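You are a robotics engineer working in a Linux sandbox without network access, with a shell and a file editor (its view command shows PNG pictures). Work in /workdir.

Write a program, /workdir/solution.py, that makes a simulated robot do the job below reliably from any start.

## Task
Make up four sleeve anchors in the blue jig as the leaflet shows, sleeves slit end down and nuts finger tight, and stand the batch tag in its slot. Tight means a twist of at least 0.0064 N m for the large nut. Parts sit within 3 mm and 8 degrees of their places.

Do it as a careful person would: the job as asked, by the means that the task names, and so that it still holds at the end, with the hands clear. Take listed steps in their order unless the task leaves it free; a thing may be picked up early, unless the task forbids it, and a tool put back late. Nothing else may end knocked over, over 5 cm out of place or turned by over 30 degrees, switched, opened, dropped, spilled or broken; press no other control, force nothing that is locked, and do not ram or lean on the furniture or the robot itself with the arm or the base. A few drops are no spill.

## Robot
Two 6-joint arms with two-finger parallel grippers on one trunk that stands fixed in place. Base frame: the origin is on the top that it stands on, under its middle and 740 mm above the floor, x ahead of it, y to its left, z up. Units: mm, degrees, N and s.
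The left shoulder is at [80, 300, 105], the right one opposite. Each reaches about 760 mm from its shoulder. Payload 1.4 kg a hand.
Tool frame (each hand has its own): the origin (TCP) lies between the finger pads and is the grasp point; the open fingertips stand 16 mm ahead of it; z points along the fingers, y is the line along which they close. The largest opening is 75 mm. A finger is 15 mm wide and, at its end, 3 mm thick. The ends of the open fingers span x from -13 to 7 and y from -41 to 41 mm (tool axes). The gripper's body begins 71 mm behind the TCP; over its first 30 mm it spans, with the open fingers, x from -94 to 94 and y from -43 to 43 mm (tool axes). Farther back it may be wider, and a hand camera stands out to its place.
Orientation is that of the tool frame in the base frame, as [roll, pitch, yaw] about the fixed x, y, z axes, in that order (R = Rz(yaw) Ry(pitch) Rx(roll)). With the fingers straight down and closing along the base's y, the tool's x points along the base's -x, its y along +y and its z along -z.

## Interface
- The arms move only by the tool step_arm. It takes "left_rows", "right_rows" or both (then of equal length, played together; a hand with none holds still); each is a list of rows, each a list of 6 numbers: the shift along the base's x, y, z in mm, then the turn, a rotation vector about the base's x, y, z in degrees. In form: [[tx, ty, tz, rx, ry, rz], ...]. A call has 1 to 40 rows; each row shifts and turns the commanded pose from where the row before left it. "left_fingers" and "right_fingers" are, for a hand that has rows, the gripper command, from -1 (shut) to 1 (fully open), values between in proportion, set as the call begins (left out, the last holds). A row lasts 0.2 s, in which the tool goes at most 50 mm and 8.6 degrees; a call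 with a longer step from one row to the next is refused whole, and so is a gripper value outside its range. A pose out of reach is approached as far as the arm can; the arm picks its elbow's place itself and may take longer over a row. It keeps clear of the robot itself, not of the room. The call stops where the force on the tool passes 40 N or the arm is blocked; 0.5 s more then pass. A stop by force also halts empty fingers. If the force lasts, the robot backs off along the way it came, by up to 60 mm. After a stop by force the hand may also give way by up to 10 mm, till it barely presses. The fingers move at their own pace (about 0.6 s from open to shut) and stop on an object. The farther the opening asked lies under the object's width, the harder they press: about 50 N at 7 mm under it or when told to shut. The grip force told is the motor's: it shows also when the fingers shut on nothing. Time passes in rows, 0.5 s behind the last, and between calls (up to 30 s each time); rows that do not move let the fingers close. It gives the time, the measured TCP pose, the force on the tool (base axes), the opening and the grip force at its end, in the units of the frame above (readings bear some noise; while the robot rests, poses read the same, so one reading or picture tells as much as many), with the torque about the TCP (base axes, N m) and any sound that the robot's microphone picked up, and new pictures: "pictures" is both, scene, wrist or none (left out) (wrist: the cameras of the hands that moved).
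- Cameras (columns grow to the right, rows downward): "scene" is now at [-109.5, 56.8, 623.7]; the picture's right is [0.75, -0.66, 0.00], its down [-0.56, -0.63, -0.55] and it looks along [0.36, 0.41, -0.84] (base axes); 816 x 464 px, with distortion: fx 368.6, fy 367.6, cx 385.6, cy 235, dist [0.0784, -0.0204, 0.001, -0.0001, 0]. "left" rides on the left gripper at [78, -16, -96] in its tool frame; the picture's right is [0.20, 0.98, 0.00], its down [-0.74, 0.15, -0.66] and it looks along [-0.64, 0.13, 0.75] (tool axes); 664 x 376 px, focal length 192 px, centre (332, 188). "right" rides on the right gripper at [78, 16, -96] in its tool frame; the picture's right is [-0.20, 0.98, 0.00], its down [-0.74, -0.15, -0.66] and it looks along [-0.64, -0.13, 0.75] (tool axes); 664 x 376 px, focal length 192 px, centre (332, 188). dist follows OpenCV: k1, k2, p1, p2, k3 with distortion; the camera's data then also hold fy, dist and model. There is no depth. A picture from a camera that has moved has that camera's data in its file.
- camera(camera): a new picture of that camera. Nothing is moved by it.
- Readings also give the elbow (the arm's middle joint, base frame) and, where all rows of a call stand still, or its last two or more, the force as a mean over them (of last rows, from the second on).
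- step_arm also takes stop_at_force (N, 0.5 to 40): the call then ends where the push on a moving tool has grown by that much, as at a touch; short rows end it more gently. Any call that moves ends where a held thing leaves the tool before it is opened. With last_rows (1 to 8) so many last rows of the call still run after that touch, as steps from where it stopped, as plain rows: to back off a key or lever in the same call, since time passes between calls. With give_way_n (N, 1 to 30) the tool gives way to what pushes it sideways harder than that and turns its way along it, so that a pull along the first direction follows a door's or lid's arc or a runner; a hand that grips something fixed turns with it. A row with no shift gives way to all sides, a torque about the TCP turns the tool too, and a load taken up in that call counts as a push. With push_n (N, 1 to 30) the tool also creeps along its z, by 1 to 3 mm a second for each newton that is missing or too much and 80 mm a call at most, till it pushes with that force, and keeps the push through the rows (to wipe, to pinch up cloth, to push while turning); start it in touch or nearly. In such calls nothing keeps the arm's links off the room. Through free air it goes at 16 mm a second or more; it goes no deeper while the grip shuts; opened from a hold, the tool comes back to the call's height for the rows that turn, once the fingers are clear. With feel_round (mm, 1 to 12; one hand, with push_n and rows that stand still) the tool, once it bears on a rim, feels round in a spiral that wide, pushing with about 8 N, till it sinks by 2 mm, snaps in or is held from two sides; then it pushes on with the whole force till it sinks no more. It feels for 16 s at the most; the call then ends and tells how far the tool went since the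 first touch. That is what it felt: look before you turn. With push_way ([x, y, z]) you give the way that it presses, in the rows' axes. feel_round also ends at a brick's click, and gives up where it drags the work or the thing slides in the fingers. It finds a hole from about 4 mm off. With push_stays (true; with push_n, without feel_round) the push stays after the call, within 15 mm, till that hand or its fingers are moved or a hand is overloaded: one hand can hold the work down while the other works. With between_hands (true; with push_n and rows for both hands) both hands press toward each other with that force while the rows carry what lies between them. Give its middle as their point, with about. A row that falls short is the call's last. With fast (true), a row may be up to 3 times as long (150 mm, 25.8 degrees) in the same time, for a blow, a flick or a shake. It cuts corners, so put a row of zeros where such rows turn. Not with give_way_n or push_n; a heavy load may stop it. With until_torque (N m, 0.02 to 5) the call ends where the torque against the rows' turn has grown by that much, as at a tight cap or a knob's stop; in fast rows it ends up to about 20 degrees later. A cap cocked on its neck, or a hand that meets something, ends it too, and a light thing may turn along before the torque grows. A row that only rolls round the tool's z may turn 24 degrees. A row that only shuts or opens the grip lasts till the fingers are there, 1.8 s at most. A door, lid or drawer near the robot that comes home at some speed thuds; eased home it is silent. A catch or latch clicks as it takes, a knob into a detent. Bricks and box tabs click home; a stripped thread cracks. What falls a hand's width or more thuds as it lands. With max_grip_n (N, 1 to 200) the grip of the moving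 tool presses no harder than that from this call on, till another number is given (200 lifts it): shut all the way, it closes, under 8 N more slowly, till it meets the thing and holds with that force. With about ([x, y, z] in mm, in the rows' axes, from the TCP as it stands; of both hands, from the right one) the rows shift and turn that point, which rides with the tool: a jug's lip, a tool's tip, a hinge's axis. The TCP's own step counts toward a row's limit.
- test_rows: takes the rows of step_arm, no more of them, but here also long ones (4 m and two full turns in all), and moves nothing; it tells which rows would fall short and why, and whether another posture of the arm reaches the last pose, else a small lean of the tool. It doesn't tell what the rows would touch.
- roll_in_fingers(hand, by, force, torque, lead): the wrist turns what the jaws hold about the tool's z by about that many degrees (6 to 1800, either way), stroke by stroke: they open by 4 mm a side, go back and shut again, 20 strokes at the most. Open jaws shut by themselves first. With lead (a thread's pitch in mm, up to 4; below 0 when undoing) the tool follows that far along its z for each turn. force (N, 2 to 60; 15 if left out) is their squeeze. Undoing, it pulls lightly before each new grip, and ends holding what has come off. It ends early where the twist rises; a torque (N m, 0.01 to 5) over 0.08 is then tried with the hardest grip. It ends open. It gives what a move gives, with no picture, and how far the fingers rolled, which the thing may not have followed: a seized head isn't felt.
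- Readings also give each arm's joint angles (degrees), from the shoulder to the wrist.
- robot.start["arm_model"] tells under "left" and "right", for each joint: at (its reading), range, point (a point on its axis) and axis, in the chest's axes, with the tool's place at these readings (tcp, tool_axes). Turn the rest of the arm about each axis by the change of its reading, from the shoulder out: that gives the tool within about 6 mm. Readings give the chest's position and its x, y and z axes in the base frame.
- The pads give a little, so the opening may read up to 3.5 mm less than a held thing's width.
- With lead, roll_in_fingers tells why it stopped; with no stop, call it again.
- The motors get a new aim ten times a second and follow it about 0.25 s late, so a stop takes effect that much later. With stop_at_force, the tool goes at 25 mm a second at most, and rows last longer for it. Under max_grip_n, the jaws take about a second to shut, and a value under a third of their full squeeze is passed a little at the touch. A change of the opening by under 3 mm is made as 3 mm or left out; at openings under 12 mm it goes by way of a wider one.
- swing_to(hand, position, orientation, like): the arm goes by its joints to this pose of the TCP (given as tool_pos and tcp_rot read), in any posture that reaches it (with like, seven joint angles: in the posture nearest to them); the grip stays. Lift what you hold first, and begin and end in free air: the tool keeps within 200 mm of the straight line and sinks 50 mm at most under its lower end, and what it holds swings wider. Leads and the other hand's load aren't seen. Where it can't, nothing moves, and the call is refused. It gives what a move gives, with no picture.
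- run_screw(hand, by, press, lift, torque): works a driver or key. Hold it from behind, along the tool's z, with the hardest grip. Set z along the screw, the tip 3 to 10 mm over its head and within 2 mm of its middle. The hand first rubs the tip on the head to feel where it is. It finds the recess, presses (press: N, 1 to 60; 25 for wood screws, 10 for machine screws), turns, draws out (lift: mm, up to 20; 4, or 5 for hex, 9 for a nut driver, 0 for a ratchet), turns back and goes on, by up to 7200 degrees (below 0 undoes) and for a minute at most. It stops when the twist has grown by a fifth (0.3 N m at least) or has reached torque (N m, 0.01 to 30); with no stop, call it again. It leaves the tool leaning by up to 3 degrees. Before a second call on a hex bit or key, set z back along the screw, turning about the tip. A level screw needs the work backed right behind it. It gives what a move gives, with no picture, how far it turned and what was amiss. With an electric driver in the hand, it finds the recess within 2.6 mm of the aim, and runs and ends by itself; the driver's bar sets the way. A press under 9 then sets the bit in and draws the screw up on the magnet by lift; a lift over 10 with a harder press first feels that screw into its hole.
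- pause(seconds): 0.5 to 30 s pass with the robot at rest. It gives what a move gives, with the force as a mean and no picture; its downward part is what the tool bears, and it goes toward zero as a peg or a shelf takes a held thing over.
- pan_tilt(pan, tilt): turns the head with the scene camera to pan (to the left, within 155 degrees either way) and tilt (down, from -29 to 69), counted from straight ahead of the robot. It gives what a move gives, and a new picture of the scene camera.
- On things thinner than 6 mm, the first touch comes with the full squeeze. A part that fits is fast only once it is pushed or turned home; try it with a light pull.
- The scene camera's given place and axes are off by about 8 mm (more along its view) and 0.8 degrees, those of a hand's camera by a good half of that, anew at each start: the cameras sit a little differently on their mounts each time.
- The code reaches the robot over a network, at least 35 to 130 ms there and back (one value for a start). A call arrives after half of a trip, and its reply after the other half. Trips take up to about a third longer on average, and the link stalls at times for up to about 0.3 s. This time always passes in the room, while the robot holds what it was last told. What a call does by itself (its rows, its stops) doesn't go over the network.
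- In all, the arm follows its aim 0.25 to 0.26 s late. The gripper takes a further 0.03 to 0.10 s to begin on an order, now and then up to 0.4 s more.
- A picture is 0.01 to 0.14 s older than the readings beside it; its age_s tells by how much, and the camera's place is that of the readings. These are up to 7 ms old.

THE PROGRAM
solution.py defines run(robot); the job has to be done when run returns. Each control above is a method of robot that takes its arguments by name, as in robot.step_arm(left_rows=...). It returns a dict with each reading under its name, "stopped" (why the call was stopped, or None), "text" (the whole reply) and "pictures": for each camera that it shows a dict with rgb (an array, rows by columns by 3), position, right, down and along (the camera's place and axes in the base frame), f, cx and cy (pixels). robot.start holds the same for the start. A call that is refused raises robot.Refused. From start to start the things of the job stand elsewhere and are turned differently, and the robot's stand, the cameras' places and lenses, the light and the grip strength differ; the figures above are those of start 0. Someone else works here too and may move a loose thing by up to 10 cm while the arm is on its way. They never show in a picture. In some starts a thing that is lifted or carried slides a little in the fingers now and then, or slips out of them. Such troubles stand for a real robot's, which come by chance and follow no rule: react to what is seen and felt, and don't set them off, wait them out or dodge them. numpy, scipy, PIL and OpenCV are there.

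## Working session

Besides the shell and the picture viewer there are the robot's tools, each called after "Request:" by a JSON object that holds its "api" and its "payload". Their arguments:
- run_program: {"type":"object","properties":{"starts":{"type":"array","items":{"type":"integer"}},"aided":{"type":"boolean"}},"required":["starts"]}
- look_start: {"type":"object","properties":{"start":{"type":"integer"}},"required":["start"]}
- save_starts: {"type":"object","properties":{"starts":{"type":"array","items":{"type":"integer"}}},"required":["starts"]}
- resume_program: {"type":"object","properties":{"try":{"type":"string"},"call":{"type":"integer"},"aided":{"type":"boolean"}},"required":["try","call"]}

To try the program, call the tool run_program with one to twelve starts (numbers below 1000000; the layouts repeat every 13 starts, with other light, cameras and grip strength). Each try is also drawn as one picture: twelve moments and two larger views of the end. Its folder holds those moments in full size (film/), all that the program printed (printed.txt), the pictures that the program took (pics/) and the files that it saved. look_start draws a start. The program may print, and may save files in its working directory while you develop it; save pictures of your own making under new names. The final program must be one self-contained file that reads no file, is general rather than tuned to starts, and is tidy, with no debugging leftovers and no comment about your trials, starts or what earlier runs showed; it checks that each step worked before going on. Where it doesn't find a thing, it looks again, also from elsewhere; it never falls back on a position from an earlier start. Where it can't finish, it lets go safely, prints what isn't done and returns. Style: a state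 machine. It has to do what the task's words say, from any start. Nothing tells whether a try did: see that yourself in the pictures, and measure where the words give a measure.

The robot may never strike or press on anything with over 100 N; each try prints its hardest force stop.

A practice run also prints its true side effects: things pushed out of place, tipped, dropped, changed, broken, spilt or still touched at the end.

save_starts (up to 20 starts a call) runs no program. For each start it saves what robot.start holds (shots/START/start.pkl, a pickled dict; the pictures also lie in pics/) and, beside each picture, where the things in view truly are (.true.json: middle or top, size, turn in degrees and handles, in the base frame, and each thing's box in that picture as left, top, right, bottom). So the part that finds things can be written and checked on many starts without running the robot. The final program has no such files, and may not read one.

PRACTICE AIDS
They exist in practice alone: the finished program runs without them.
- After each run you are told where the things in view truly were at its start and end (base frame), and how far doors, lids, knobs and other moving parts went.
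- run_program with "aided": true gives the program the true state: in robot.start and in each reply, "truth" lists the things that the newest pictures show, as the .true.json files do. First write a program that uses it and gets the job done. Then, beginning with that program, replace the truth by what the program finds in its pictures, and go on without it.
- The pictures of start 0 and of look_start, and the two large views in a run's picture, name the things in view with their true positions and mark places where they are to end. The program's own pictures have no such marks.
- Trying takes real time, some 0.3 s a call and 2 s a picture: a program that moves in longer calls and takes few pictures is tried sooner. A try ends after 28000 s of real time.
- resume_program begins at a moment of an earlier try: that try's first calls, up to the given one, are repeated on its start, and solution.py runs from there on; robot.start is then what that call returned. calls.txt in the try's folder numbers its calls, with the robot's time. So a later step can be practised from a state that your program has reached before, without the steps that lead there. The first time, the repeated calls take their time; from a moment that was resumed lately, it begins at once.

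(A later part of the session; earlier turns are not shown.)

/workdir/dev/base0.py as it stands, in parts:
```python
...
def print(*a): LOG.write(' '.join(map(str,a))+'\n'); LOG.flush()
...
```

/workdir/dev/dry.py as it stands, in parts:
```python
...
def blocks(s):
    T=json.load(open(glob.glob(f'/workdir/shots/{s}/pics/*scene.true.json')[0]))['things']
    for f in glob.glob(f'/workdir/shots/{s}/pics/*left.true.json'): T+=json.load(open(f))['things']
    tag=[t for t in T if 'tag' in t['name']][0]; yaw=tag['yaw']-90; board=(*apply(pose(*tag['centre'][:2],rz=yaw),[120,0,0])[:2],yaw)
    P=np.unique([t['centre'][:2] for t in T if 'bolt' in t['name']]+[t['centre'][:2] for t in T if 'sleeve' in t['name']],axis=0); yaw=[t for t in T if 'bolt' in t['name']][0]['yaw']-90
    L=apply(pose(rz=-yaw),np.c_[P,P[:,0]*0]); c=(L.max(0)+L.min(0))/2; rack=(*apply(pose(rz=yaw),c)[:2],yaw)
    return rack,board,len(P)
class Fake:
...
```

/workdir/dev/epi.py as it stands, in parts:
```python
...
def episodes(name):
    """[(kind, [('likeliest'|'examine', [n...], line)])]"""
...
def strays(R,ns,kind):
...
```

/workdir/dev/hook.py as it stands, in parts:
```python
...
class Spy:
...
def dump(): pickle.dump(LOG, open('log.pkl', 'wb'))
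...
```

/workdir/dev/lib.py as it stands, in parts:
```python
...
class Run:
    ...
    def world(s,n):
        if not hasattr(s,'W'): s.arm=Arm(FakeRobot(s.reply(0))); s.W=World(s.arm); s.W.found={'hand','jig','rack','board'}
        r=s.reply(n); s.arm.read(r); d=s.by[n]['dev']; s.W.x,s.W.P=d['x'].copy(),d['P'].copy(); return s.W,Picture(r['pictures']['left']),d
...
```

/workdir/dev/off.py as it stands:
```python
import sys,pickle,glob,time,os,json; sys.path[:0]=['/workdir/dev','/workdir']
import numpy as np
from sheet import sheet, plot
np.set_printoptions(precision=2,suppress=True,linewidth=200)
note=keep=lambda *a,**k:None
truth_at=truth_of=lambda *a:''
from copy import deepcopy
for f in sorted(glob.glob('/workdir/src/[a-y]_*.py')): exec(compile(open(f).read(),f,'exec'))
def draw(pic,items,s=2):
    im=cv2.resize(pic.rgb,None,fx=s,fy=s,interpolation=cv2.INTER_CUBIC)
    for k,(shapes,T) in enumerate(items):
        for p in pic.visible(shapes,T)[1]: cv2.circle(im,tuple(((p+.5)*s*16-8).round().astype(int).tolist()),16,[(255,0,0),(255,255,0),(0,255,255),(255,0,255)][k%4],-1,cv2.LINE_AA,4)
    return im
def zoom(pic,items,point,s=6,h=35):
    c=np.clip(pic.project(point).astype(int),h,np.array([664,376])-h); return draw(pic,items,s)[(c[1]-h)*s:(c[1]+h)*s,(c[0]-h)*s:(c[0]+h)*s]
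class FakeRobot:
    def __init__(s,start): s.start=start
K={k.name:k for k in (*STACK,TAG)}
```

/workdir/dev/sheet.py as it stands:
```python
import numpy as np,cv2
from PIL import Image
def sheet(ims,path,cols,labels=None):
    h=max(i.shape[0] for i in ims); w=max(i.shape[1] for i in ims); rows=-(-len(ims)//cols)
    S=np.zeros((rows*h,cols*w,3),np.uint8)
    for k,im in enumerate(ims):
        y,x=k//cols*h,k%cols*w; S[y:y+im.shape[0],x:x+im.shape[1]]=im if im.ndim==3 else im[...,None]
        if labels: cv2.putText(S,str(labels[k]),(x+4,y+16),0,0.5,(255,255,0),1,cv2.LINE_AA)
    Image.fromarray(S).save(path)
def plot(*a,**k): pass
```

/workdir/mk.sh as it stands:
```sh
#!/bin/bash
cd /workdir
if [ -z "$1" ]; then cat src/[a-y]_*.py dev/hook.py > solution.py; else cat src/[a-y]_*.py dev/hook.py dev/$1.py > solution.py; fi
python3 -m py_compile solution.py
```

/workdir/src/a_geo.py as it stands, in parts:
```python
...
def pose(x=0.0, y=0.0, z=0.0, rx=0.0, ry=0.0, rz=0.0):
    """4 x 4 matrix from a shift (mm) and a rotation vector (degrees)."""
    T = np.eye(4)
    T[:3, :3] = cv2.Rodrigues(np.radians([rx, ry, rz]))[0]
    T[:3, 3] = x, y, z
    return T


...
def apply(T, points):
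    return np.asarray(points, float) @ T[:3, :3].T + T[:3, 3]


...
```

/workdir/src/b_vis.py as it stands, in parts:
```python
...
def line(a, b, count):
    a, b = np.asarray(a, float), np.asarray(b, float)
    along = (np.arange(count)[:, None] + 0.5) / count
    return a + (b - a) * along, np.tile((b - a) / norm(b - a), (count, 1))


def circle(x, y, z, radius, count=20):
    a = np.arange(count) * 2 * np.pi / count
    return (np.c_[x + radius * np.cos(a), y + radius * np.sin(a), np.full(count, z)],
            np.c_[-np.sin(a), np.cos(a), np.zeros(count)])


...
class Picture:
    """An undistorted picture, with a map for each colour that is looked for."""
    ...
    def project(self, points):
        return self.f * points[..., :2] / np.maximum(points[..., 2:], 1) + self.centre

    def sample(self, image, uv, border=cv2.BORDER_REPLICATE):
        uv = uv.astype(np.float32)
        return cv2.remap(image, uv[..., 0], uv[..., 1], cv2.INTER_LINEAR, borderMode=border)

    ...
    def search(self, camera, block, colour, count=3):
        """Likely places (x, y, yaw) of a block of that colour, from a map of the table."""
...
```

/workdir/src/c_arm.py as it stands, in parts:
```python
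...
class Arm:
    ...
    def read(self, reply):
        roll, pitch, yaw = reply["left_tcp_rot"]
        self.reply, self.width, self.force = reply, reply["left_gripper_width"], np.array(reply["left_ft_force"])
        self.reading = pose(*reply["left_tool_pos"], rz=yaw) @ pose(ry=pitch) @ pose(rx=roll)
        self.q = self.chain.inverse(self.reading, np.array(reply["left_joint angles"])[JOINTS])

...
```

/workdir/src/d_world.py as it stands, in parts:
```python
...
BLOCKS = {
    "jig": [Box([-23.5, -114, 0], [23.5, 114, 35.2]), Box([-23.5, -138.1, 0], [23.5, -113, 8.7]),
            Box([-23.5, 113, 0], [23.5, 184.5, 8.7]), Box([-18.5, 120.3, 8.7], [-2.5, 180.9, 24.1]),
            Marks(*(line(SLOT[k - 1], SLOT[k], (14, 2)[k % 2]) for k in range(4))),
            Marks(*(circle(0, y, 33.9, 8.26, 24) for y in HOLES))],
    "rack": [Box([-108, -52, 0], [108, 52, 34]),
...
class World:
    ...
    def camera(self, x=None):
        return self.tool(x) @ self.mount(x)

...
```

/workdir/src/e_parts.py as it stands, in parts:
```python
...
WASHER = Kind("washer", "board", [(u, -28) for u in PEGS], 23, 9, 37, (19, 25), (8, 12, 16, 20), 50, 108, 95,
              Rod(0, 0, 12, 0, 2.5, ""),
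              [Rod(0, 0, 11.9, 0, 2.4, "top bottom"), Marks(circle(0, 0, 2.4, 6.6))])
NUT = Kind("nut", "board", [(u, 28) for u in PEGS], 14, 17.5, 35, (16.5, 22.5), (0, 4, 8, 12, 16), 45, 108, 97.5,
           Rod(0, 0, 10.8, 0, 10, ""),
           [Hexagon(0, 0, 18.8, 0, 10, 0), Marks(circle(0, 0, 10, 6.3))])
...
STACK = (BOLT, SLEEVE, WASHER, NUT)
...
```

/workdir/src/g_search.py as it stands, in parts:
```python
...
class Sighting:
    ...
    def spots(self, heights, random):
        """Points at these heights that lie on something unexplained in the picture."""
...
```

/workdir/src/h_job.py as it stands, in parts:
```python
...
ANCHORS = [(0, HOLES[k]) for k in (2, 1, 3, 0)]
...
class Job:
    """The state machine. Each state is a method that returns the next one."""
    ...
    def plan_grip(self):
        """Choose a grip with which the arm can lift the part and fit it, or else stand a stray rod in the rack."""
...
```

View /workdir/tmp/a.png

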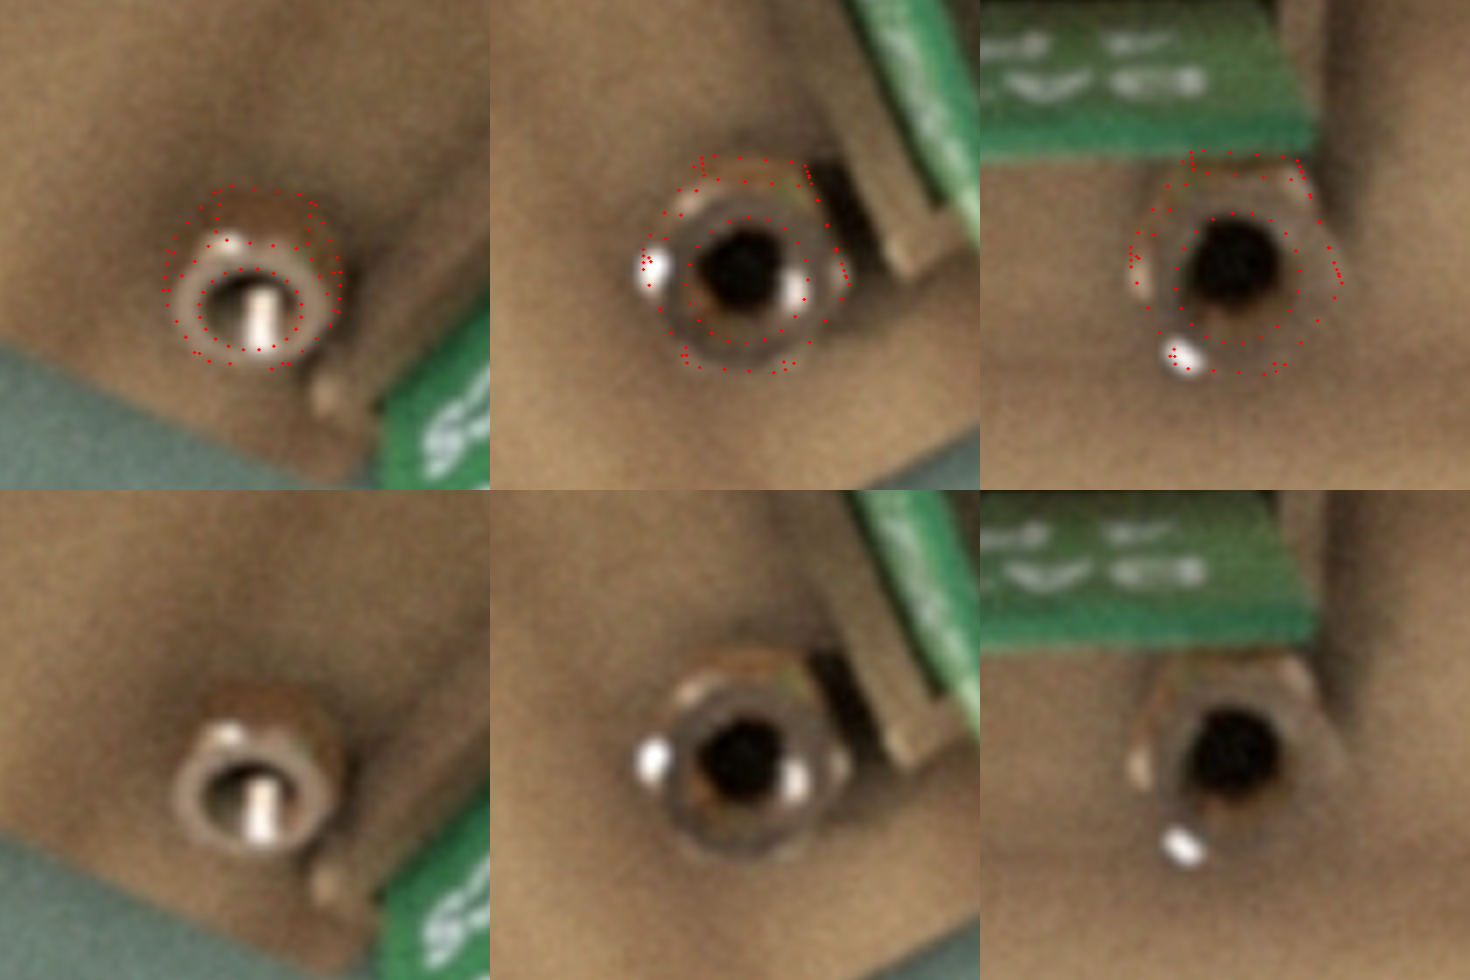

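```bash
cd /workdir && cat > dev/t44.py <<'P'
# cache all search steps: sightings' inputs and true strays
exec(open('/workdir/dev/epi.py').read())
rows=[]
for d in sorted(glob.glob('/workdir/runs/02[5-9]*')+glob.glob('/workdir/runs/03[0-256]*')):
    name=os.path.basename(d)
    if not os.path.exists(d+'/log.pkl'): continue
    R,E=episodes(name); seen=[]
    for kind,steps in E:
        if not steps: continue
        st=strays(R,steps[-1][1],kind)
        key=(kind.name,[s[0].round(-1).tolist() for s in st])
        if key in seen: continue
        seen.append(key)
        for what,ns,l in steps:
            vis=[]
            for c,t in st:
                k=0
                for n in ns[-3:]:
                    W,_,_=R.world(n); p=apply(inv(W.camera()),c); uv=192*p[:2]/p[2]+[332,188]
                    k+=bool(p[2]>0 and 15<uv[0]<650 and 10<uv[1]<(150 if 200<uv[0]<440 else 300))
                vis.append(k)
            rows.append(dict(run=name,kind=kind.name,what=what,ns=ns,line=l,strays=st,vis=vis))
pickle.dump(rows,open('/workdir/tmp/steps.pkl','wb'))
print(len(rows))
for r in rows:
    if r['what']=='likeliest':
        p=np.array([float(v) for v in re.search(r'\[(.*?)\]',r['line'])[1].split()])
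        print(r['run'],r['kind'],len(r['ns']),[(s[0].astype(int).tolist(),s[1],v,int(norm(s[0]-p))) for s,v in zip(r['strays'],r['vis'])],r['line'].split()[-1])
P
time python3 dev/t44.py
```

```text
258
025_start39 bolt 3 [([106, 340, 7], 91, 0, 222)] 1.03
025_start39 bolt 9 [([106, 340, 7], 91, 0, 397)] 0.77
025_start39 bolt 15 [([106, 340, 7], 91, 0, 232)] 0.97
025_start39 bolt 21 [([106, 340, 7], 91, 0, 48)] 0.43
025_start39 bolt 27 [([106, 340, 7], 91, 0, 300)] 0.94
025_start39 bolt 3 [([259, 25, 40], 90, 3, 24), ([106, 340, 7], 91, 0, 351)] 1.52
025_start39 washer 3 [([252, 443, 1], 0, 3, 11)] 1.84
025_start39 washer 3 [([218, 206, 35], 180, 3, 13)] 1.96
025_start39 nut 3 [] 1.91
025_start39 nut 3 [([237, 633, 19], 0, 2, 9), ([215, 338, 112], 0, 0, 310)] 1.30
025_start39 tag 3 [([102, 633, 15], 90, 3, 10)] 1.52
025_start43 bolt 3 [([200, 127, 50], 0, 3, 12)] 1.59
025_start43 bolt 3 [([66, -16, 7], 91, 1, 14)] 1.04
025_start45 bolt 3 [([324, 515, 7], 91, 0, 568)] 0.99
025_start45 bolt 9 [([324, 515, 7], 91, 0, 581)] 1.05
025_start45 bolt 15 [([324, 515, 7], 91, 1, 631)] 0.89
025_start45 bolt 21 [([324, 515, 7], 91, 2, 147)] 0.41
025_start45 bolt 3 [([180, 51, 7], 91, 0, 201), ([324, 515, 7], 91, 0, 638)] 0.65
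025_start45 bolt 9 [([180, 51, 7], 91, 1, 8), ([324, 515, 7], 91, 0, 479)] 1.16
025_start45 sleeve 3 [([60, -167, 8], 90, 3, 11)] 1.42
025_start49 bolt 3 [([306, 334, 7], 91, 1, 18)] 1.85
025_start49 bolt 3 [([303, 332, 7], 91, 3, 12)] 2.16
025_start49 bolt 3 [([306, 335, 7], 91, 3, 6)] 2.27
025_start49 bolt 3 [([274, 113, 70], 27, 3, 11), ([306, 335, 7], 91, 2, 231)] 1.13
025_start49 sleeve 3 [([147, 76, 46], 0, 3, 177)] 0.80
025_start49 sleeve 9 [([147, 76, 46], 0, 0, 299)] 0.55
025_start49 sleeve 15 [([147, 76, 46], 0, 1, 317)] 1.42
025_start49 sleeve 3 [([259, 71, 46], 0, 3, 69), ([147, 76, 46], 0, 0, 173)] 0.76
025_start49 sleeve 9 [([259, 71, 46], 0, 0, 250), ([147, 76, 46], 0, 1, 280)] 0.53
025_start49 sleeve 3 [([215, 282, 57], 0, 3, 104), ([259, 71, 46], 0, 2, 260), ([147, 76, 46], 0, 1, 296)] 1.24
027_start53 nut 3 [([185, 613, 19], 0, 2, 4)] 1.01
028_start39 bolt 3 [([164, 335, 28], 65, 3, 9)] 1.36
028_start39 bolt 3 [([263, 48, 70], 31, 3, 81), ([159, 334, 27], 67, 0, 343)] 1.27
028_start39 bolt 9 [([263, 48, 70], 31, 2, 13), ([159, 334, 27], 67, 0, 305)] 1.18
028_start39 sleeve 3 [([412, 405, 8], 90, 0, 422)] 1.14
028_start39 sleeve 9 [([412, 405, 8], 90, 0, 351)] 0.83
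028_start39 sleeve 15 [([412, 405, 8], 90, 2, 408)] 1.23
028_start39 sleeve 21 [([412, 405, 8], 90, 2, 201)] 0.40
028_start39 sleeve 27 [([412, 405, 8], 90, 0, 336)] 0.26
028_start39 sleeve 30 [([412, 405, 8], 90, 1, 322)] 0.41
028_start39 sleeve 3 [([412, 405, 8], 90, 0, 417), ([226, 339, 72], 0, 0, 326)] 1.15
028_start39 sleeve 9 [([412, 405, 8], 90, 0, 402), ([226, 339, 72], 0, 0, 320)] 0.79
028_start39 sleeve 15 [([412, 405, 8], 90, 2, 375), ([226, 339, 72], 0, 1, 304)] 0.46
028_start39 sleeve 21 [([412, 405, 8], 90, 2, 197), ([226, 339, 72], 0, 1, 336)] 0.40
028_start39 sleeve 27 [([412, 405, 8], 90, 1, 244), ([226, 339, 72], 0, 1, 52)] 0.41
028_start39 sleeve 32 [([412, 405, 8], 90, 1, 212), ([226, 339, 72], 0, 0, 197)] 0.48
028_start43 bolt 3 [([200, 126, 50], 0, 3, 12)] 1.59
028_start43 bolt 3 [([290, 428, 7], 91, 0, 486)] 0.68
028_start43 bolt 9 [([290, 428, 7], 91, 0, 531)] 0.68
028_start43 bolt 15 [([290, 428, 7], 91, 1, 27)] 0.67
028_start43 sleeve 3 [([105, -173, 8], 90, 3, 6)] 1.67
028_start43 washer 3 [([242, 319, 1], 180, 3, 14)] 1.90
028_start43 washer 3 [([53, 78, 11], 90, 3, 244)] 0.77
028_start43 washer 9 [([53, 78, 11], 90, 1, 308)] 1.20
028_start43 washer 15 [([53, 78, 11], 90, 1, 272)] 0.71
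028_start43 washer 21 [([53, 78, 11], 90, 0, 351)] 0.89
028_start43 washer 27 [([53, 78, 11], 90, 0, 475)] 0.26
028_start43 washer 30 [([53, 78, 11], 90, 0, 420)] 0.42
028_start43 nut 3 [([125, 529, 19], 0, 3, 16)] 1.64
028_start43 nut 3 [([163, 500, 19], 0, 3, 15), ([125, 529, 19], 0, 3, 34)] 1.69
028_start43 nut 3 [([229, 515, 24], 90, 3, 122), ([165, 188, 112], 0, 0, 359), ([124, 529, 19], 0, 3, 16)] 1.02
028_start43 tag 3 [([122, 389, 1], 90, 3, 14)] 1.41
028_start49 bolt 3 [([216, 117, 71], 25, 3, 14)] 0.89
028_start49 sleeve 3 [([149, 57, 42], 90, 3, 13)] 1.66
028_start49 sleeve 3 [([304, 303, 8], 90, 3, 9)] 2.42
028_start49 nut 3 [] 0.78
028_start49 nut 3 [([188, 674, 19], 0, 2, 9)] 1.14
028_start49 nut 3 [([239, 698, 19], 0, 3, 48), ([188, 674, 19], 0, 3, 10)] 1.51
028_start55 bolt 3 [([437, 590, -733], 91, 3, 940)] 0.81
028_start55 bolt 9 [([437, 590, -733], 91, 1, 925)] 0.40
028_start55 bolt 12 [([437, 590, -733], 91, 1, 971)] 0.30
028_start55 bolt 15 [([437, 590, -733], 91, 1, 803)] 0.34
028_start55 bolt 18 [([437, 590, -733], 91, 0, 975)] 0.42
028_start55 bolt 24 [([437, 590, -733], 91, 1, 856)] 0.33
028_start55 bolt 3 [([245, 155, 7], 91, 3, 12), ([437, 590, -733], 91, 2, 879)] 1.50
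028_start55 washer 3 [([286, 331, 1], 0, 3, 12)] 2.29
028_start55 nut 3 [] 1.94
028_start55 nut 3 [([190, 628, 24], 90, 2, 8)] 0.31
028_start55 nut 6 [([190, 628, 24], 90, 2, 8)] 0.77
028_start55 nut 12 [([190, 628, 24], 90, 1, 21)] 0.42
028_start55 nut 18 [([190, 628, 24], 90, 1, 127)] 0.46
028_start55 nut 24 [([190, 628, 24], 90, 0, 565)] 0.19
028_start55 nut 27 [([190, 628, 24], 90, 0, 549)] 0.67
028_start55 tag 3 [([71, 599, 42], 3, 3, 388)] -0.00
028_start55 tag 6 [([71, 599, 42], 3, 1, 285)] 0.00
028_start55 tag 9 [([71, 599, 42], 3, 2, 12)] 0.43
028_start55 tag 15 [([71, 599, 42], 3, 0, 706)] -0.00
028_start55 tag 18 [([71, 599, 42], 3, 0, 560)] 0.00
028_start55 tag 21 [([71, 599, 42], 3, 0, 482)] 0.02
028_start57 bolt 3 [([220, 333, 59], 9, 3, 6)] 1.09
028_start57 bolt 3 [([207, 149, 7], 91, 0, 148)] 1.26
028_start57 bolt 9 [([207, 149, 7], 91, 1, 2)] 1.78
028_start57 bolt 3 [([309, 300, 7], 91, 3, 4)] 1.93
028_start57 sleeve 3 [([149, 336, 8], 90, 3, 2)] 2.10
028_start57 sleeve 3 [([329, 102, 8], 90, 0, 32), ([149, 336, 8], 90, 0, 308)] 0.44
028_start57 sleeve 3 [([310, 302, 8], 90, 3, 5), ([149, 336, 8], 90, 0, 168)] 2.34
028_start57 washer 3 [([167, 488, 1], 0, 3, 2)] 1.60
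028_start57 nut 3 [] 1.57
028_start57 nut 3 [([132, 580, 19], 0, 3, 2)] 1.63
028_start57 nut 3 [([187, 591, 19], 0, 3, 3), ([215, 338, 112], 0, 0, 272)] 1.92
028_start57 nut 3 [([175, 568, 19], 180, 2, 3), ([215, 338, 112], 0, 0, 253)] 1.17
028_start59 bolt 3 [([146, 133, 7], 91, 2, 16)] 1.40
028_start59 bolt 3 [([295, 302, 7], 91, 3, 25)] 1.45
028_start59 bolt 3 [([199, -2, 40], 90, 3, 8)] 1.24
028_start59 sleeve 3 [([115, 15, 42], 90, 2, 85)] 1.69
028_start59 washer 3 [([174, 545, 24], 53, 3, 114)] 1.09
028_start59 washer 9 [([174, 545, 24], 53, 0, 124)] 0.62
028_start59 washer 15 [([174, 545, 24], 53, 1, 64)] 0.35
028_start59 washer 18 [([174, 545, 24], 53, 1, 64)] 0.58
028_start59 washer 24 [([174, 545, 24], 53, 0, 610)] 0.26
028_start59 washer 27 [([174, 545, 24], 53, 0, 553)] 1.40
028_start59 nut 3 [] 1.39
028_start59 nut 3 [([157, 599, 19], 0, 3, 13)] 1.51
028_start59 tag 3 [([19, 528, 8], 103, 3, 12)] 1.16
028_start59 tag 9 [([19, 528, 8], 103, 1, 152)] -0.00
028_start59 tag 12 [([19, 528, 8], 103, 1, 47)] 0.40
028_start59 tag 18 [([19, 528, 8], 103, 0, 529)] 0.12
028_start59 tag 21 [([19, 528, 8], 103, 0, 500)] 0.00
028_start59 tag 24 [([19, 528, 8], 103, 0, 567)] 0.01
029_start24 nut 3 [] 0.22
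029_start24 nut 6 [] 1.62
029_start4 nut 3 [([268, 463, 19], 0, 2, 14)] 1.17
030_start35 nut 3 [([284, 638, 19], 0, 2, 7), ([215, 282, 112], 0, 0, 368)] 1.52
031_start65 nut 3 [([97, 622, 19], 0, 1, 12)] 0.81
031_start68 sleeve 3 [([260, 245, 42], 12, 3, 129), ([428, 182, -6], 71, 1, 183), ([654, 295, -732], 90, 3, 894)] 0.98
031_start68 sleeve 9 [([260, 245, 42], 12, 1, 161), ([428, 182, -6], 71, 2, 188), ([654, 295, -732], 90, 2, 885)] 0.46
031_start68 sleeve 15 [([260, 245, 42], 12, 1, 170), ([428, 182, -6], 71, 2, 282), ([654, 295, -732], 90, 2, 939)] 0.29
031_start68 sleeve 18 [([260, 245, 42], 12, 0, 377), ([428, 182, -6], 71, 1, 520), ([654, 295, -732], 90, 1, 982)] 0.53
031_start68 sleeve 24 [([260, 245, 42], 12, 1, 152), ([428, 182, -6], 71, 2, 200), ([654, 295, -732], 90, 1, 905)] 0.54
031_start68 sleeve 30 [([260, 245, 42], 12, 0, 348), ([428, 182, -6], 71, 0, 498), ([654, 295, -732], 90, 0, 983)] 0.49
032_start77 nut 3 [([221, 515, 19], 0, 0, 101), ([215, 182, 112], 0, 0, 377), ([215, 238, 112], 0, 0, 326)] 0.16
032_start77 nut 6 [([221, 515, 19], 0, 1, 7), ([215, 182, 112], 0, 0, 349), ([215, 238, 112], 0, 0, 295)] 0.74
035_start103 bolt 3 [([235, 17, 59], 10, 2, 83)] 0.49
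035_start103 bolt 9 [([235, 17, 59], 10, 0, 109)] 0.49
035_start103 bolt 15 [([235, 17, 59], 10, 2, 87)] 0.48
035_start103 bolt 21 [([235, 17, 59], 10, 0, 465)] 0.48
035_start103 bolt 27 [([235, 17, 59], 10, 0, 381)] 0.15
035_start103 bolt 30 [([235, 17, 59], 10, 0, 550)] 0.25
036_start100 nut 3 [([114, 567, 19], 0, 0, 199)] 0.41
036_start100 nut 9 [([114, 567, 19], 0, 0, 188)] 0.61
036_start100 nut 15 [([114, 567, 19], 0, 1, 5)] 0.60
036_start100 nut 21 [([114, 567, 19], 0, 0, 171)] 0.88
036_start100 nut 27 [([114, 567, 19], 0, 0, 507)] 0.20
036_start100 nut 30 [([114, 567, 19], 0, 0, 466)] 0.86
real	0m32.178s
user	0m25.602s
sys	0m4.107s
```

```bash
cd /workdir && cat dev/dry.py; sed -n 150,235p src/g_search.py; sed -n 478,565p src/h_job.py
```

```text
import sys,os,pickle,glob,json,time
os.makedirs('/workdir/tmp/dry',exist_ok=True); os.chdir('/workdir/tmp/dry')
exec(compile(open('/workdir/solution.py').read(),'/workdir/solution.py','exec'))
from scipy.spatial.transform import Rotation as Rot
def blocks(s):
    T=json.load(open(glob.glob(f'/workdir/shots/{s}/pics/*scene.true.json')[0]))['things']
    for f in glob.glob(f'/workdir/shots/{s}/pics/*left.true.json'): T+=json.load(open(f))['things']
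    tag=[t for t in T if 'tag' in t['name']][0]; yaw=tag['yaw']-90; board=(*apply(pose(*tag['centre'][:2],rz=yaw),[120,0,0])[:2],yaw)
    P=np.unique([t['centre'][:2] for t in T if 'bolt' in t['name']]+[t['centre'][:2] for t in T if 'sleeve' in t['name']],axis=0); yaw=[t for t in T if 'bolt' in t['name']][0]['yaw']-90
    L=apply(pose(rz=-yaw),np.c_[P,P[:,0]*0]); c=(L.max(0)+L.min(0))/2; rack=(*apply(pose(rz=yaw),c)[:2],yaw)
    return rack,board,len(P)
class Fake:
    Refused=KeyboardInterrupt
    def __init__(s,start):
        s.start=start; s.arm=Arm(s); s.T=s.arm.reading.copy(); s.q=s.arm.q; s.t=0; s.w=75; s.minm=99; s.gap={}
    def test_rows(s,left_rows): assert norm(np.array(left_rows)[:,3:],axis=1).sum()<720; return {'text':'','pictures':{}}
    def step_arm(s,left_rows,left_fingers=None,fast=False,**kw):
        assert 0<len(left_rows)<=40,len(left_rows)
        for r in left_rows:
            assert norm(r[:3])<=50*(1+2*fast) and norm(r[3:])<=8.6*(1+2*fast),(r,fast)
            p=s.T[:3,3]+r[:3]; s.T=pose(0,0,0,*r[3:])@s.T; s.T[:3,3]=p; s.q=s.arm.chain.inverse(s.T,s.q); s.t+=.2
            s.minm=min(s.minm,s.arm.chain.margin(s.q))
        s.t+=.7
        if left_fingers is not None: s.w=(left_fingers+1)*37.5 or np.mean(J.kind.widths)*(J.kind is not NUT or J.failures==0 or s.T[2,3]<123)
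        if J.kind and 'jig' in J.world.found:
            b=J.hand.obstacles(); b=b[norm(b[:,:2]-s.T[:2,3],axis=1)>25]; k=J.hand.kind; J.hand.kind=None; g=J.hand.gap(HOUSING+jaws(s.w),s.T,b[b[:,2]>36]); J.hand.kind=k; s.gap[J.kind.name]=min(s.gap.get(J.kind.name,99),round(g))
        a=np.zeros(7); a[JOINTS]=s.q
        return {'left_tcp_rot':Rot.from_matrix(s.T[:3,:3]).as_euler('xyz',True),'left_tool_pos':s.T[:3,3].copy(),'left_gripper_width':s.w,'left_ft_force':[0,0,0],'left_wrist_torque':[0,0,0.03*(s.w<22)],'left_joint angles':a,'stopped':None,'text':'','time':s.t,'pictures':{}}
FRICTION=1e-6
Eye.look=lambda s,b=None,t='':1; Eye.gauge=lambda s:True
def find(s,b): s.world.found.add(b); return True
Eye.find=find
def measure(s,kind,block,guesses,around=(),shift=0):
    part=guesses[len(guesses)//2].copy()
    if block=="jig": part=pose(*J.place,kind.seat+(14 if kind is not J.kind and J.false_starts else 0))
    return Fit(0,0,0,.8,50),part@pose(rz=np.random.uniform(-25,25)*(kind is NUT)*(block=='jig' or J.part[0,0]**2<1e-9))
Eye.measure=measure
low=Job.lower
def lower(s,heights,*a,**k):
    floor=s.kind.mouth if s.kind is NUT else s.kind.seat
    return low(s,[max(z,floor) for z in heights],*a,**k)
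Job.lower=lower
for s in (map(int,sys.argv[1:]) if sys.argv[1:] else range(13)):
    st=pickle.load(open(f'/workdir/shots/{s}/start.pkl','rb')); rack,board,n=blocks(s); F=Fake(st); DEV=open(f'dev{s}.txt','w'); LOG.clear(); J=Job(Spy(F))
    J.world.x[23:32]=np.r_[{4:(165,160),6:(226,212),8:(210,211)}.get(s,(201+14*(s%2),308)),0,rack,board]; t0=time.time(); J.run(); DEV.close(); txt=open(f'dev{s}.txt').read().split('\n')
    print(s,n,'todo',len(J.todo),'t %.0f'%F.t,'calls',J.arm.robot.n,'cpu %.0f'%(time.time()-t0),'margin %.1f'%F.minm,'stops',sum('STOPPED' in l for l in txt),'gaps',sorted(float(l.split()[-1]) for l in txt if 'travel' in l)[:4],F.gap,'legs',[sum(f'legs {k}' in l for l in txt) for k in (1,2,3)])
    print('    ',' '.join(f"{l.split()[2]}/{float(l.split()[5]):.0f}" for l in txt if 'grip lean' in l))
            toll += 0.5 * askew * (1 + 2 * (upright < 0.7))
        else:
            toll += 1.5 * askew * upright * (self.world.ground(poses[0], self.kind.length / 2) == 0)
        for middle in self.ruled_out:
            toll += 9 * (norm(poses[0] - middle, axis=1) < 20)
        return total - toll

    def breed(self, poses, sightings):
        """The likeliest pose of the part's middle, and how much speaks for it."""
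        for blur, count, size in self.ROUNDS:
            for sighting in sightings:
                sighting.blur(blur)
            scores = self.scores(poses, sightings)
            kept = poses[:, np.argsort(-scores)[:count]]
            poses = np.concatenate([kept] + [self.vary(kept, size) for _ in range(30)], 1)
        middle, axis, side = kept[:, 0]
        return frame([np.cross(side, axis), side, axis], middle), scores.max()

    def likeliest(self):
        """The place that most looks like the part in the newest pictures, if any does."""
        middle, score = self.breed(self.scatter(200000, self.sightings[-3:]), self.sightings[-6:])
        note('    likeliest', middle[:3, 3], tilt(middle), score)  # dev
        return middle[:3, 3] if score > 0.4 else None

    def polish(self, guess, spread, sightings):
        """Fit the outline in several pictures at once. Returns the pose and the fits."""
        part, unsure = guess, spread_about(self.kind.length / 2, (0.8,) * 3, (0.3,) * 3)
        shapes = self.kind.outline + self.world.burying(guess)
        for _ in range(3):
            hessian = inv(spread)
            pull = hessian @ six(inv(part) @ guess)
            fits = [seen.picture.fit(shapes, seen.back @ part, spread + unsure) for seen in sightings]
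            for seen, fit in zip(sightings, fits):
                weight = fit.hessian @ inv(np.eye(6) + unsure @ fit.hessian)
                hessian, pull = hessian + weight, pull + weight @ six(inv(seen.back @ part) @ fit.pose)
            part = part @ pose(*np.linalg.solve(hessian, pull))
        return part, fits

    def share(self, part):
        """The share of the outline that the newest pictures show of a part at that very pose."""
        fits = self.polish(part, spread_about(0, (0.7,) * 3, (0.5,) * 3), self.sightings[-3:])[1]
        return sum(fit.score * fit.count for fit in fits) / max(1, sum(fit.count for fit in fits))

    def examine(self, near):
        """The pose of the part's foot from the last few, close pictures; None if it is not the part."""
        kind, sightings = self.kind, self.sightings[-3:]
        middle, support = self.breed(self.scatter(60000, sightings, near), sightings)
        middle = middle @ pose(rx=180 * (tilt(middle) > 90))
        axis, lying = middle[:3, 2], kind.rod and tilt(middle) > 75
        if lying:
            axis = unit(axis * [1, 1, 0])
        elif tilt(middle) < (3 if kind.rod else 14):
            axis = np.array([0, 0, 1.0])
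        side = unit(np.cross(axis, middle[:3, 0]))
        level = frame([np.cross(side, axis), side, axis], middle[:3, 3])
        rest = self.resting(level[None, :3, 3], axis[None], side[None])[0]
        settled = axis[2] in (0, 1) and abs(level[2, 3] - rest) < 6
        if settled:
            middle, middle[2, 3] = level, rest
        middle = middle if kind is TAG else facing(middle, [0.01, 0, -1])
        spread = spread_about(kind.length / 2, (1 if settled and lying else 2, 2, 1 if settled and not lying else 2),
                              (3 if lying or not settled else 0.3, 0.3 if settled else 3, 2))
        variants = [pose(rx=flip) @ pose(z=z) for flip in (0, 180)[:1 + (tilt(middle) > 55)] for z in (-6, -3, 0, 3, 6)] \
            if kind.rod else [pose(rz=a) for a in range(0, 60 if kind is NUT else 1, 10)]
        options = [self.polish(middle @ variant @ pose(z=-kind.length / 2), spread, sightings) for variant in variants]
        part, fits = max(options, key=lambda option: sum(map(worth, option[1])))
        if kind is SLEEVE and tilt(middle) > 55:
            note('    slit', self.slit(part), self.slit(part @ pose(z=kind.length, rx=180)))  # dev
            part = max(part, part @ pose(z=kind.length, rx=180), key=self.slit)
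        note('    examine', apply(part, [0, 0, kind.length / 2]), 'axis', part[:3, 2], 'settled', settled, 'support', support / 3, [f'{f.score:.2f}/{f.count}' for f in fits])  # dev
        if support / 3 > 0.2 and sum(map(worth, fits)) > 0.08 * sum(fit.count for fit in fits):
            return part
        self.ruled_out.append(near)
        return None

    def slit(self, sleeve):
        """How clearly a dark line runs up from the sleeve's foot to a dark spot."""
        best = 0.0
        for seen in self.sightings:
            T = seen.back @ sleeve
            a, z = np.meshgrid(np.radians(heading(inv(T)[:2, 3]) + np.arange(-70, 71, 7)), np.arange(5.0, 72))
            uv = seen.picture.project(apply(T, np.dstack([8 * np.cos(a), 8 * np.sin(a), z])))
            if seen.picture.sample(seen.picture.clear, uv, cv2.BORDER_CONSTANT).min() > 0.5:
                light = seen.picture.sample(seen.picture.light, uv)
                darker = (light[::-1] - light)[:26, 2:-2].mean(0)
                spot = (light[29:36].mean(0) - light[21:29].min(0)).max()
    # ------------------------------------------------------------ a part that has gone astray

    def lost(self):
        """The part has slipped from the fingers. Over its place, it may have fallen into it."""
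        hand = self.hand
        self.block, self.part, self.spot = "jig", inv(self.world.place("jig")) @ hand.part(), None
        hand.kind = None
        if self.site.block == "jig" and norm(self.part[:2, 3] - self.place) < 15:
            return self.let_go()
        hand.set_fingers(self.kind.opening)
        return self.missing

    def missing(self):
        """The part is not where it was thought to be."""
        self.count_failure()
        if self.spot:
            self.stock.kept[self.kind.name].remove(self.spot)
        self.spot, self.hunt = None, Search(self.world, self.kind, apply(self.target(), [0, 0, self.kind.length / 2]))
        self.hand.rise()
        return self.search

    def sight(self, views):
        for view in views:
            self.hand.visit(view, left_fingers=-0.2)
            self.hunt.sightings.append(self.eye.sighting(self.kind))

    def close_views(self, point):
        """Low poses from which a point is seen from different sides."""
        hand, balls = self.hand, self.hand.obstacles()
        for turn in (60, 0, -60):
            yaw = hand.bearing(point) + turn
            views = (hand_pose(point + [0, 0, z], yaw, lean) @ pose(x=back)
                     for z in (65, 95, 125, 155) for lean, back in ((25, 20), (10, 0), (0, -30), (35, 50)))
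            view = next((T for T in views if hand.clearance(T, balls) > 18 and hand.allows([T], 10)), None)
            if view is not None:
                yield view

    def search(self):
        """Look about where the part last was, then farther off, and take a close look at what may be it."""
        hand, hunt, kind = self.hand, self.hunt, self.kind
        radius, bearing = hand.radius(hunt.near), hand.bearing(hunt.near)
        sweeps = [[(radius - 20, bearing + offset) for offset in (0, 18, -18)]]
        sweeps += [[(180, b), (290, b + 12), (330, b - 12)] for b in sorted(TOUR, key=lambda b: abs(b - bearing))]
        for sweep in sweeps:
            self.sight(hand.overlook(np.clip(r, 170, 340), np.clip(b, -90, 100)) for r, b in sweep)
            if sweep is sweeps[0] and self.fell_back():
                return self.choose
            point = hunt.likeliest()
            views = [] if point is None else list(self.close_views(point))
            self.sight(views)
            part = hunt.examine(point) if views else None
            note('    truth', [(t['centre'], t['yaw'], t['tilt']) for t in self.arm.reply.get('truth', []) if t['name'] == NAMES[self.kind.name] and point is not None and norm(np.array(t['centre']) - point) < 45])  # dev
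            if part is not None:
                return self.found(part)
        raise GiveUp(f"a {self.kind.name} has gone astray and was not found")

    def fell_back(self):
        """Whether the part stands in its holder again; if so, it is entered there."""
        kind, kept = self.kind, self.stock.kept[self.kind.name]
        for spot in set(kind.spots) - set(kept) if kind is not NUT else ():
            if self.hunt.share(self.world.place(kind.holder) @ pose(*spot, kind.foot, rz=90)) > (0.33 if kind.rod else 0.5):
                note('    FELL BACK', spot)  # dev
                kept.append(spot)
                return True
        return False

    def lay_down(self):
        self.part = inv(self.world.place(self.block)) @ self.lay_by
        self.put_back()
        return self.missing

    def found(self, part):
        self.block = min(BLOCKS, key=lambda block: norm(self.world.place(block)[:3, 3] - part[:3, 3]))
        if norm(part[:2, 3] - self.axis()) < 4 and tilt(part) < 8 and part[2, 3] > self.kind.seat - 6:
            self.block = "jig"
            self.stock.fitted[self.kind.name].append(self.place)
        self.part = inv(self.world.place(self.block)) @ part
        if self.place not in self.stock.fitted[self.kind.name]:
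            return self.reach
        return self.check_nut if self.kind is NUT else self.judge

    # ------------------------------------------------------------ other troubles, and the end

    def count_failure(self):
        self.failures += 1
        if self.failures > 10:
            raise GiveUp(f"the {self.kind.name} could not be fitted" if self.kind else "the arm is blocked")
```

```bash
cd /workdir && python3 - <<'P'
import json,glob
seen={}
for s in range(13):
    for f in glob.glob(f'shots/{s}/pics/*.true.json'):
        for t in json.load(open(f))['things']:
            if not any(k in t['name'] for k in ('bolt','sleeve','washer','large nut','batch tag','tray')): seen.setdefault(t['name'],{})[s]=(t.get('centre') or t.get('top'),t.get('size'),t.get('yaw'))
for k,v in seen.items():
    print(k)
    for s,x in v.items(): print('   ',s,x)
P
cat > dev/t45.py <<'P'
src=open('/workdir/dev/dry.py').read().split('for s in (map')[0]; exec(src)
import collections
rng=np.random.default_rng(0); note=lambda *a:None
from sheet import sheet
im=np.full((112*5+1,264*5+1,3),255,np.uint8); tot=collections.Counter()
for s in range(13):
    st=pickle.load(open(f'/workdir/shots/{s}/start.pkl','rb')); rack,board,n=blocks(s); F=Fake(st); J=Job(Spy(F)); J.world.found=set(BLOCKS)
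    J.world.x[23:32]=np.r_[{4:(165,160),6:(226,212),8:(210,211)}.get(s,(201+14*(s%2),308)),0,rack,board]
    for k in STACK[:3]: J.stock.kept[k.name]=[]; J.stock.fitted[k.name]=list(ANCHORS)
    c=0
    while c<60:
        i=rng.integers(4); J.stock.kept['nut']=NUT.spots[i+1:]; J.stock.fitted['nut']=ANCHORS[:i]
        a=rng.uniform(0,2*np.pi); p=np.array(NUT.spots[i])+rng.uniform(30,100)*np.array([np.cos(a),np.sin(a)])
        if abs(p[0])>123 or abs(p[1])>47 or any(norm(p-q)<22 for q in J.stock.kept['nut']) or any(norm(p-q)<20 for q in WASHER.spots) or (p[0]<-101 and abs(p[1])<42): continue
        c+=1; J.kind,J.place,J.spot,J.block,J.part=NUT,ANCHORS[i],None,'board',pose(*p,14,rz=rng.uniform(0,60))
        ok=J.plan_grip(); tot[s,ok]+=1
        cv2.circle(im,(int((p[0]+132)*5),int((56-p[1])*5)),4 if ok else 7,(0,160,0) if ok else (255,0,0),-1)
print(sorted(tot.items()))
for q in WASHER.spots+NUT.spots: cv2.circle(im,(int((q[0]+132)*5),int((56-q[1])*5)),45,(0,0,0),1)
sheet([im],'/workdir/tmp/a.png',1)
P
./mk.sh; time python3 dev/t45.py
```

```text
red box
    6 ([215.0, -380.0, 21.0], [90.0, 52.0, 42.0], -176.0)
[((0, True), 60), ((1, np.False_), 1), ((1, True), 59), ((2, True), 60), ((3, np.False_), 2), ((3, True), 58), ((4, np.False_), 1), ((4, True), 59), ((5, np.False_), 1), ((5, True), 59), ((6, np.False_), 1), ((6, True), 59), ((7, np.False_), 1), ((7, True), 59), ((8, np.False_), 5), ((8, True), 55), ((9, True), 60), ((10, True), 60), ((11, True), 60), ((12, np.False_), 3), ((12, True), 57)]
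real	0m15.127s
user	0m14.774s
sys	0m0.237s
```

View /workdir/tmp/a.png

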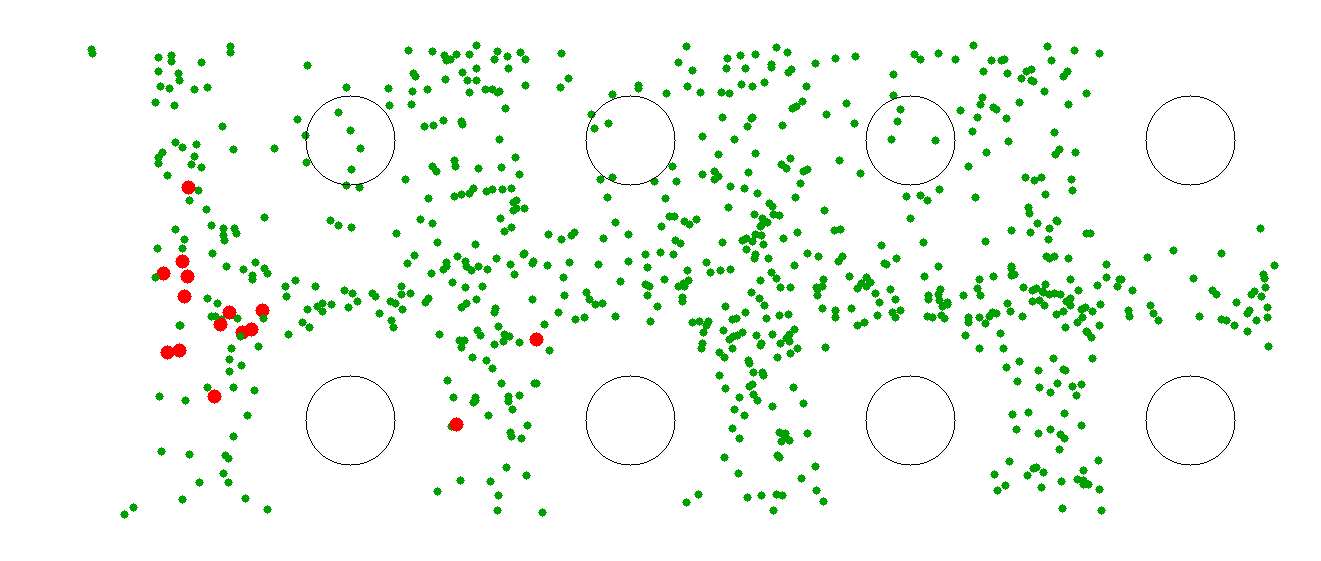

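```bash
cd /workdir && cat > dev/t46.py <<'P'
exec(open('/workdir/dev/lib.py').read())
ims=[]
for s in (0,1,4,6,8,9):
    st=pickle.load(open(f'/workdir/shots/{s}/start.pkl','rb')); p=Picture(st['pictures']['scene'])
    x,y=np.meshgrid(np.arange(-350,550,2.),np.arange(950,-100,-2.)); seen=apply(inv(p.given),np.dstack([x,y,0*x]))
    im=p.sample(p.rgb,p.project(seen),cv2.BORDER_CONSTANT).copy()
    for gx in range(-300,550,100): cv2.line(im,((gx+350)//2,0),((gx+350)//2,600),(255,255,0) if gx else (255,0,0),1)
    for gy in range(0,950,100): cv2.line(im,(0,(950-gy)//2),(600,(950-gy)//2),(255,255,0) if gy!=300 else (255,0,0),1)
    ims.append(im)
sheet(ims,'/workdir/tmp/a.png',3,[0,1,4,6,8,9])
P
python3 dev/t46.py
```

```text
(no output)
```

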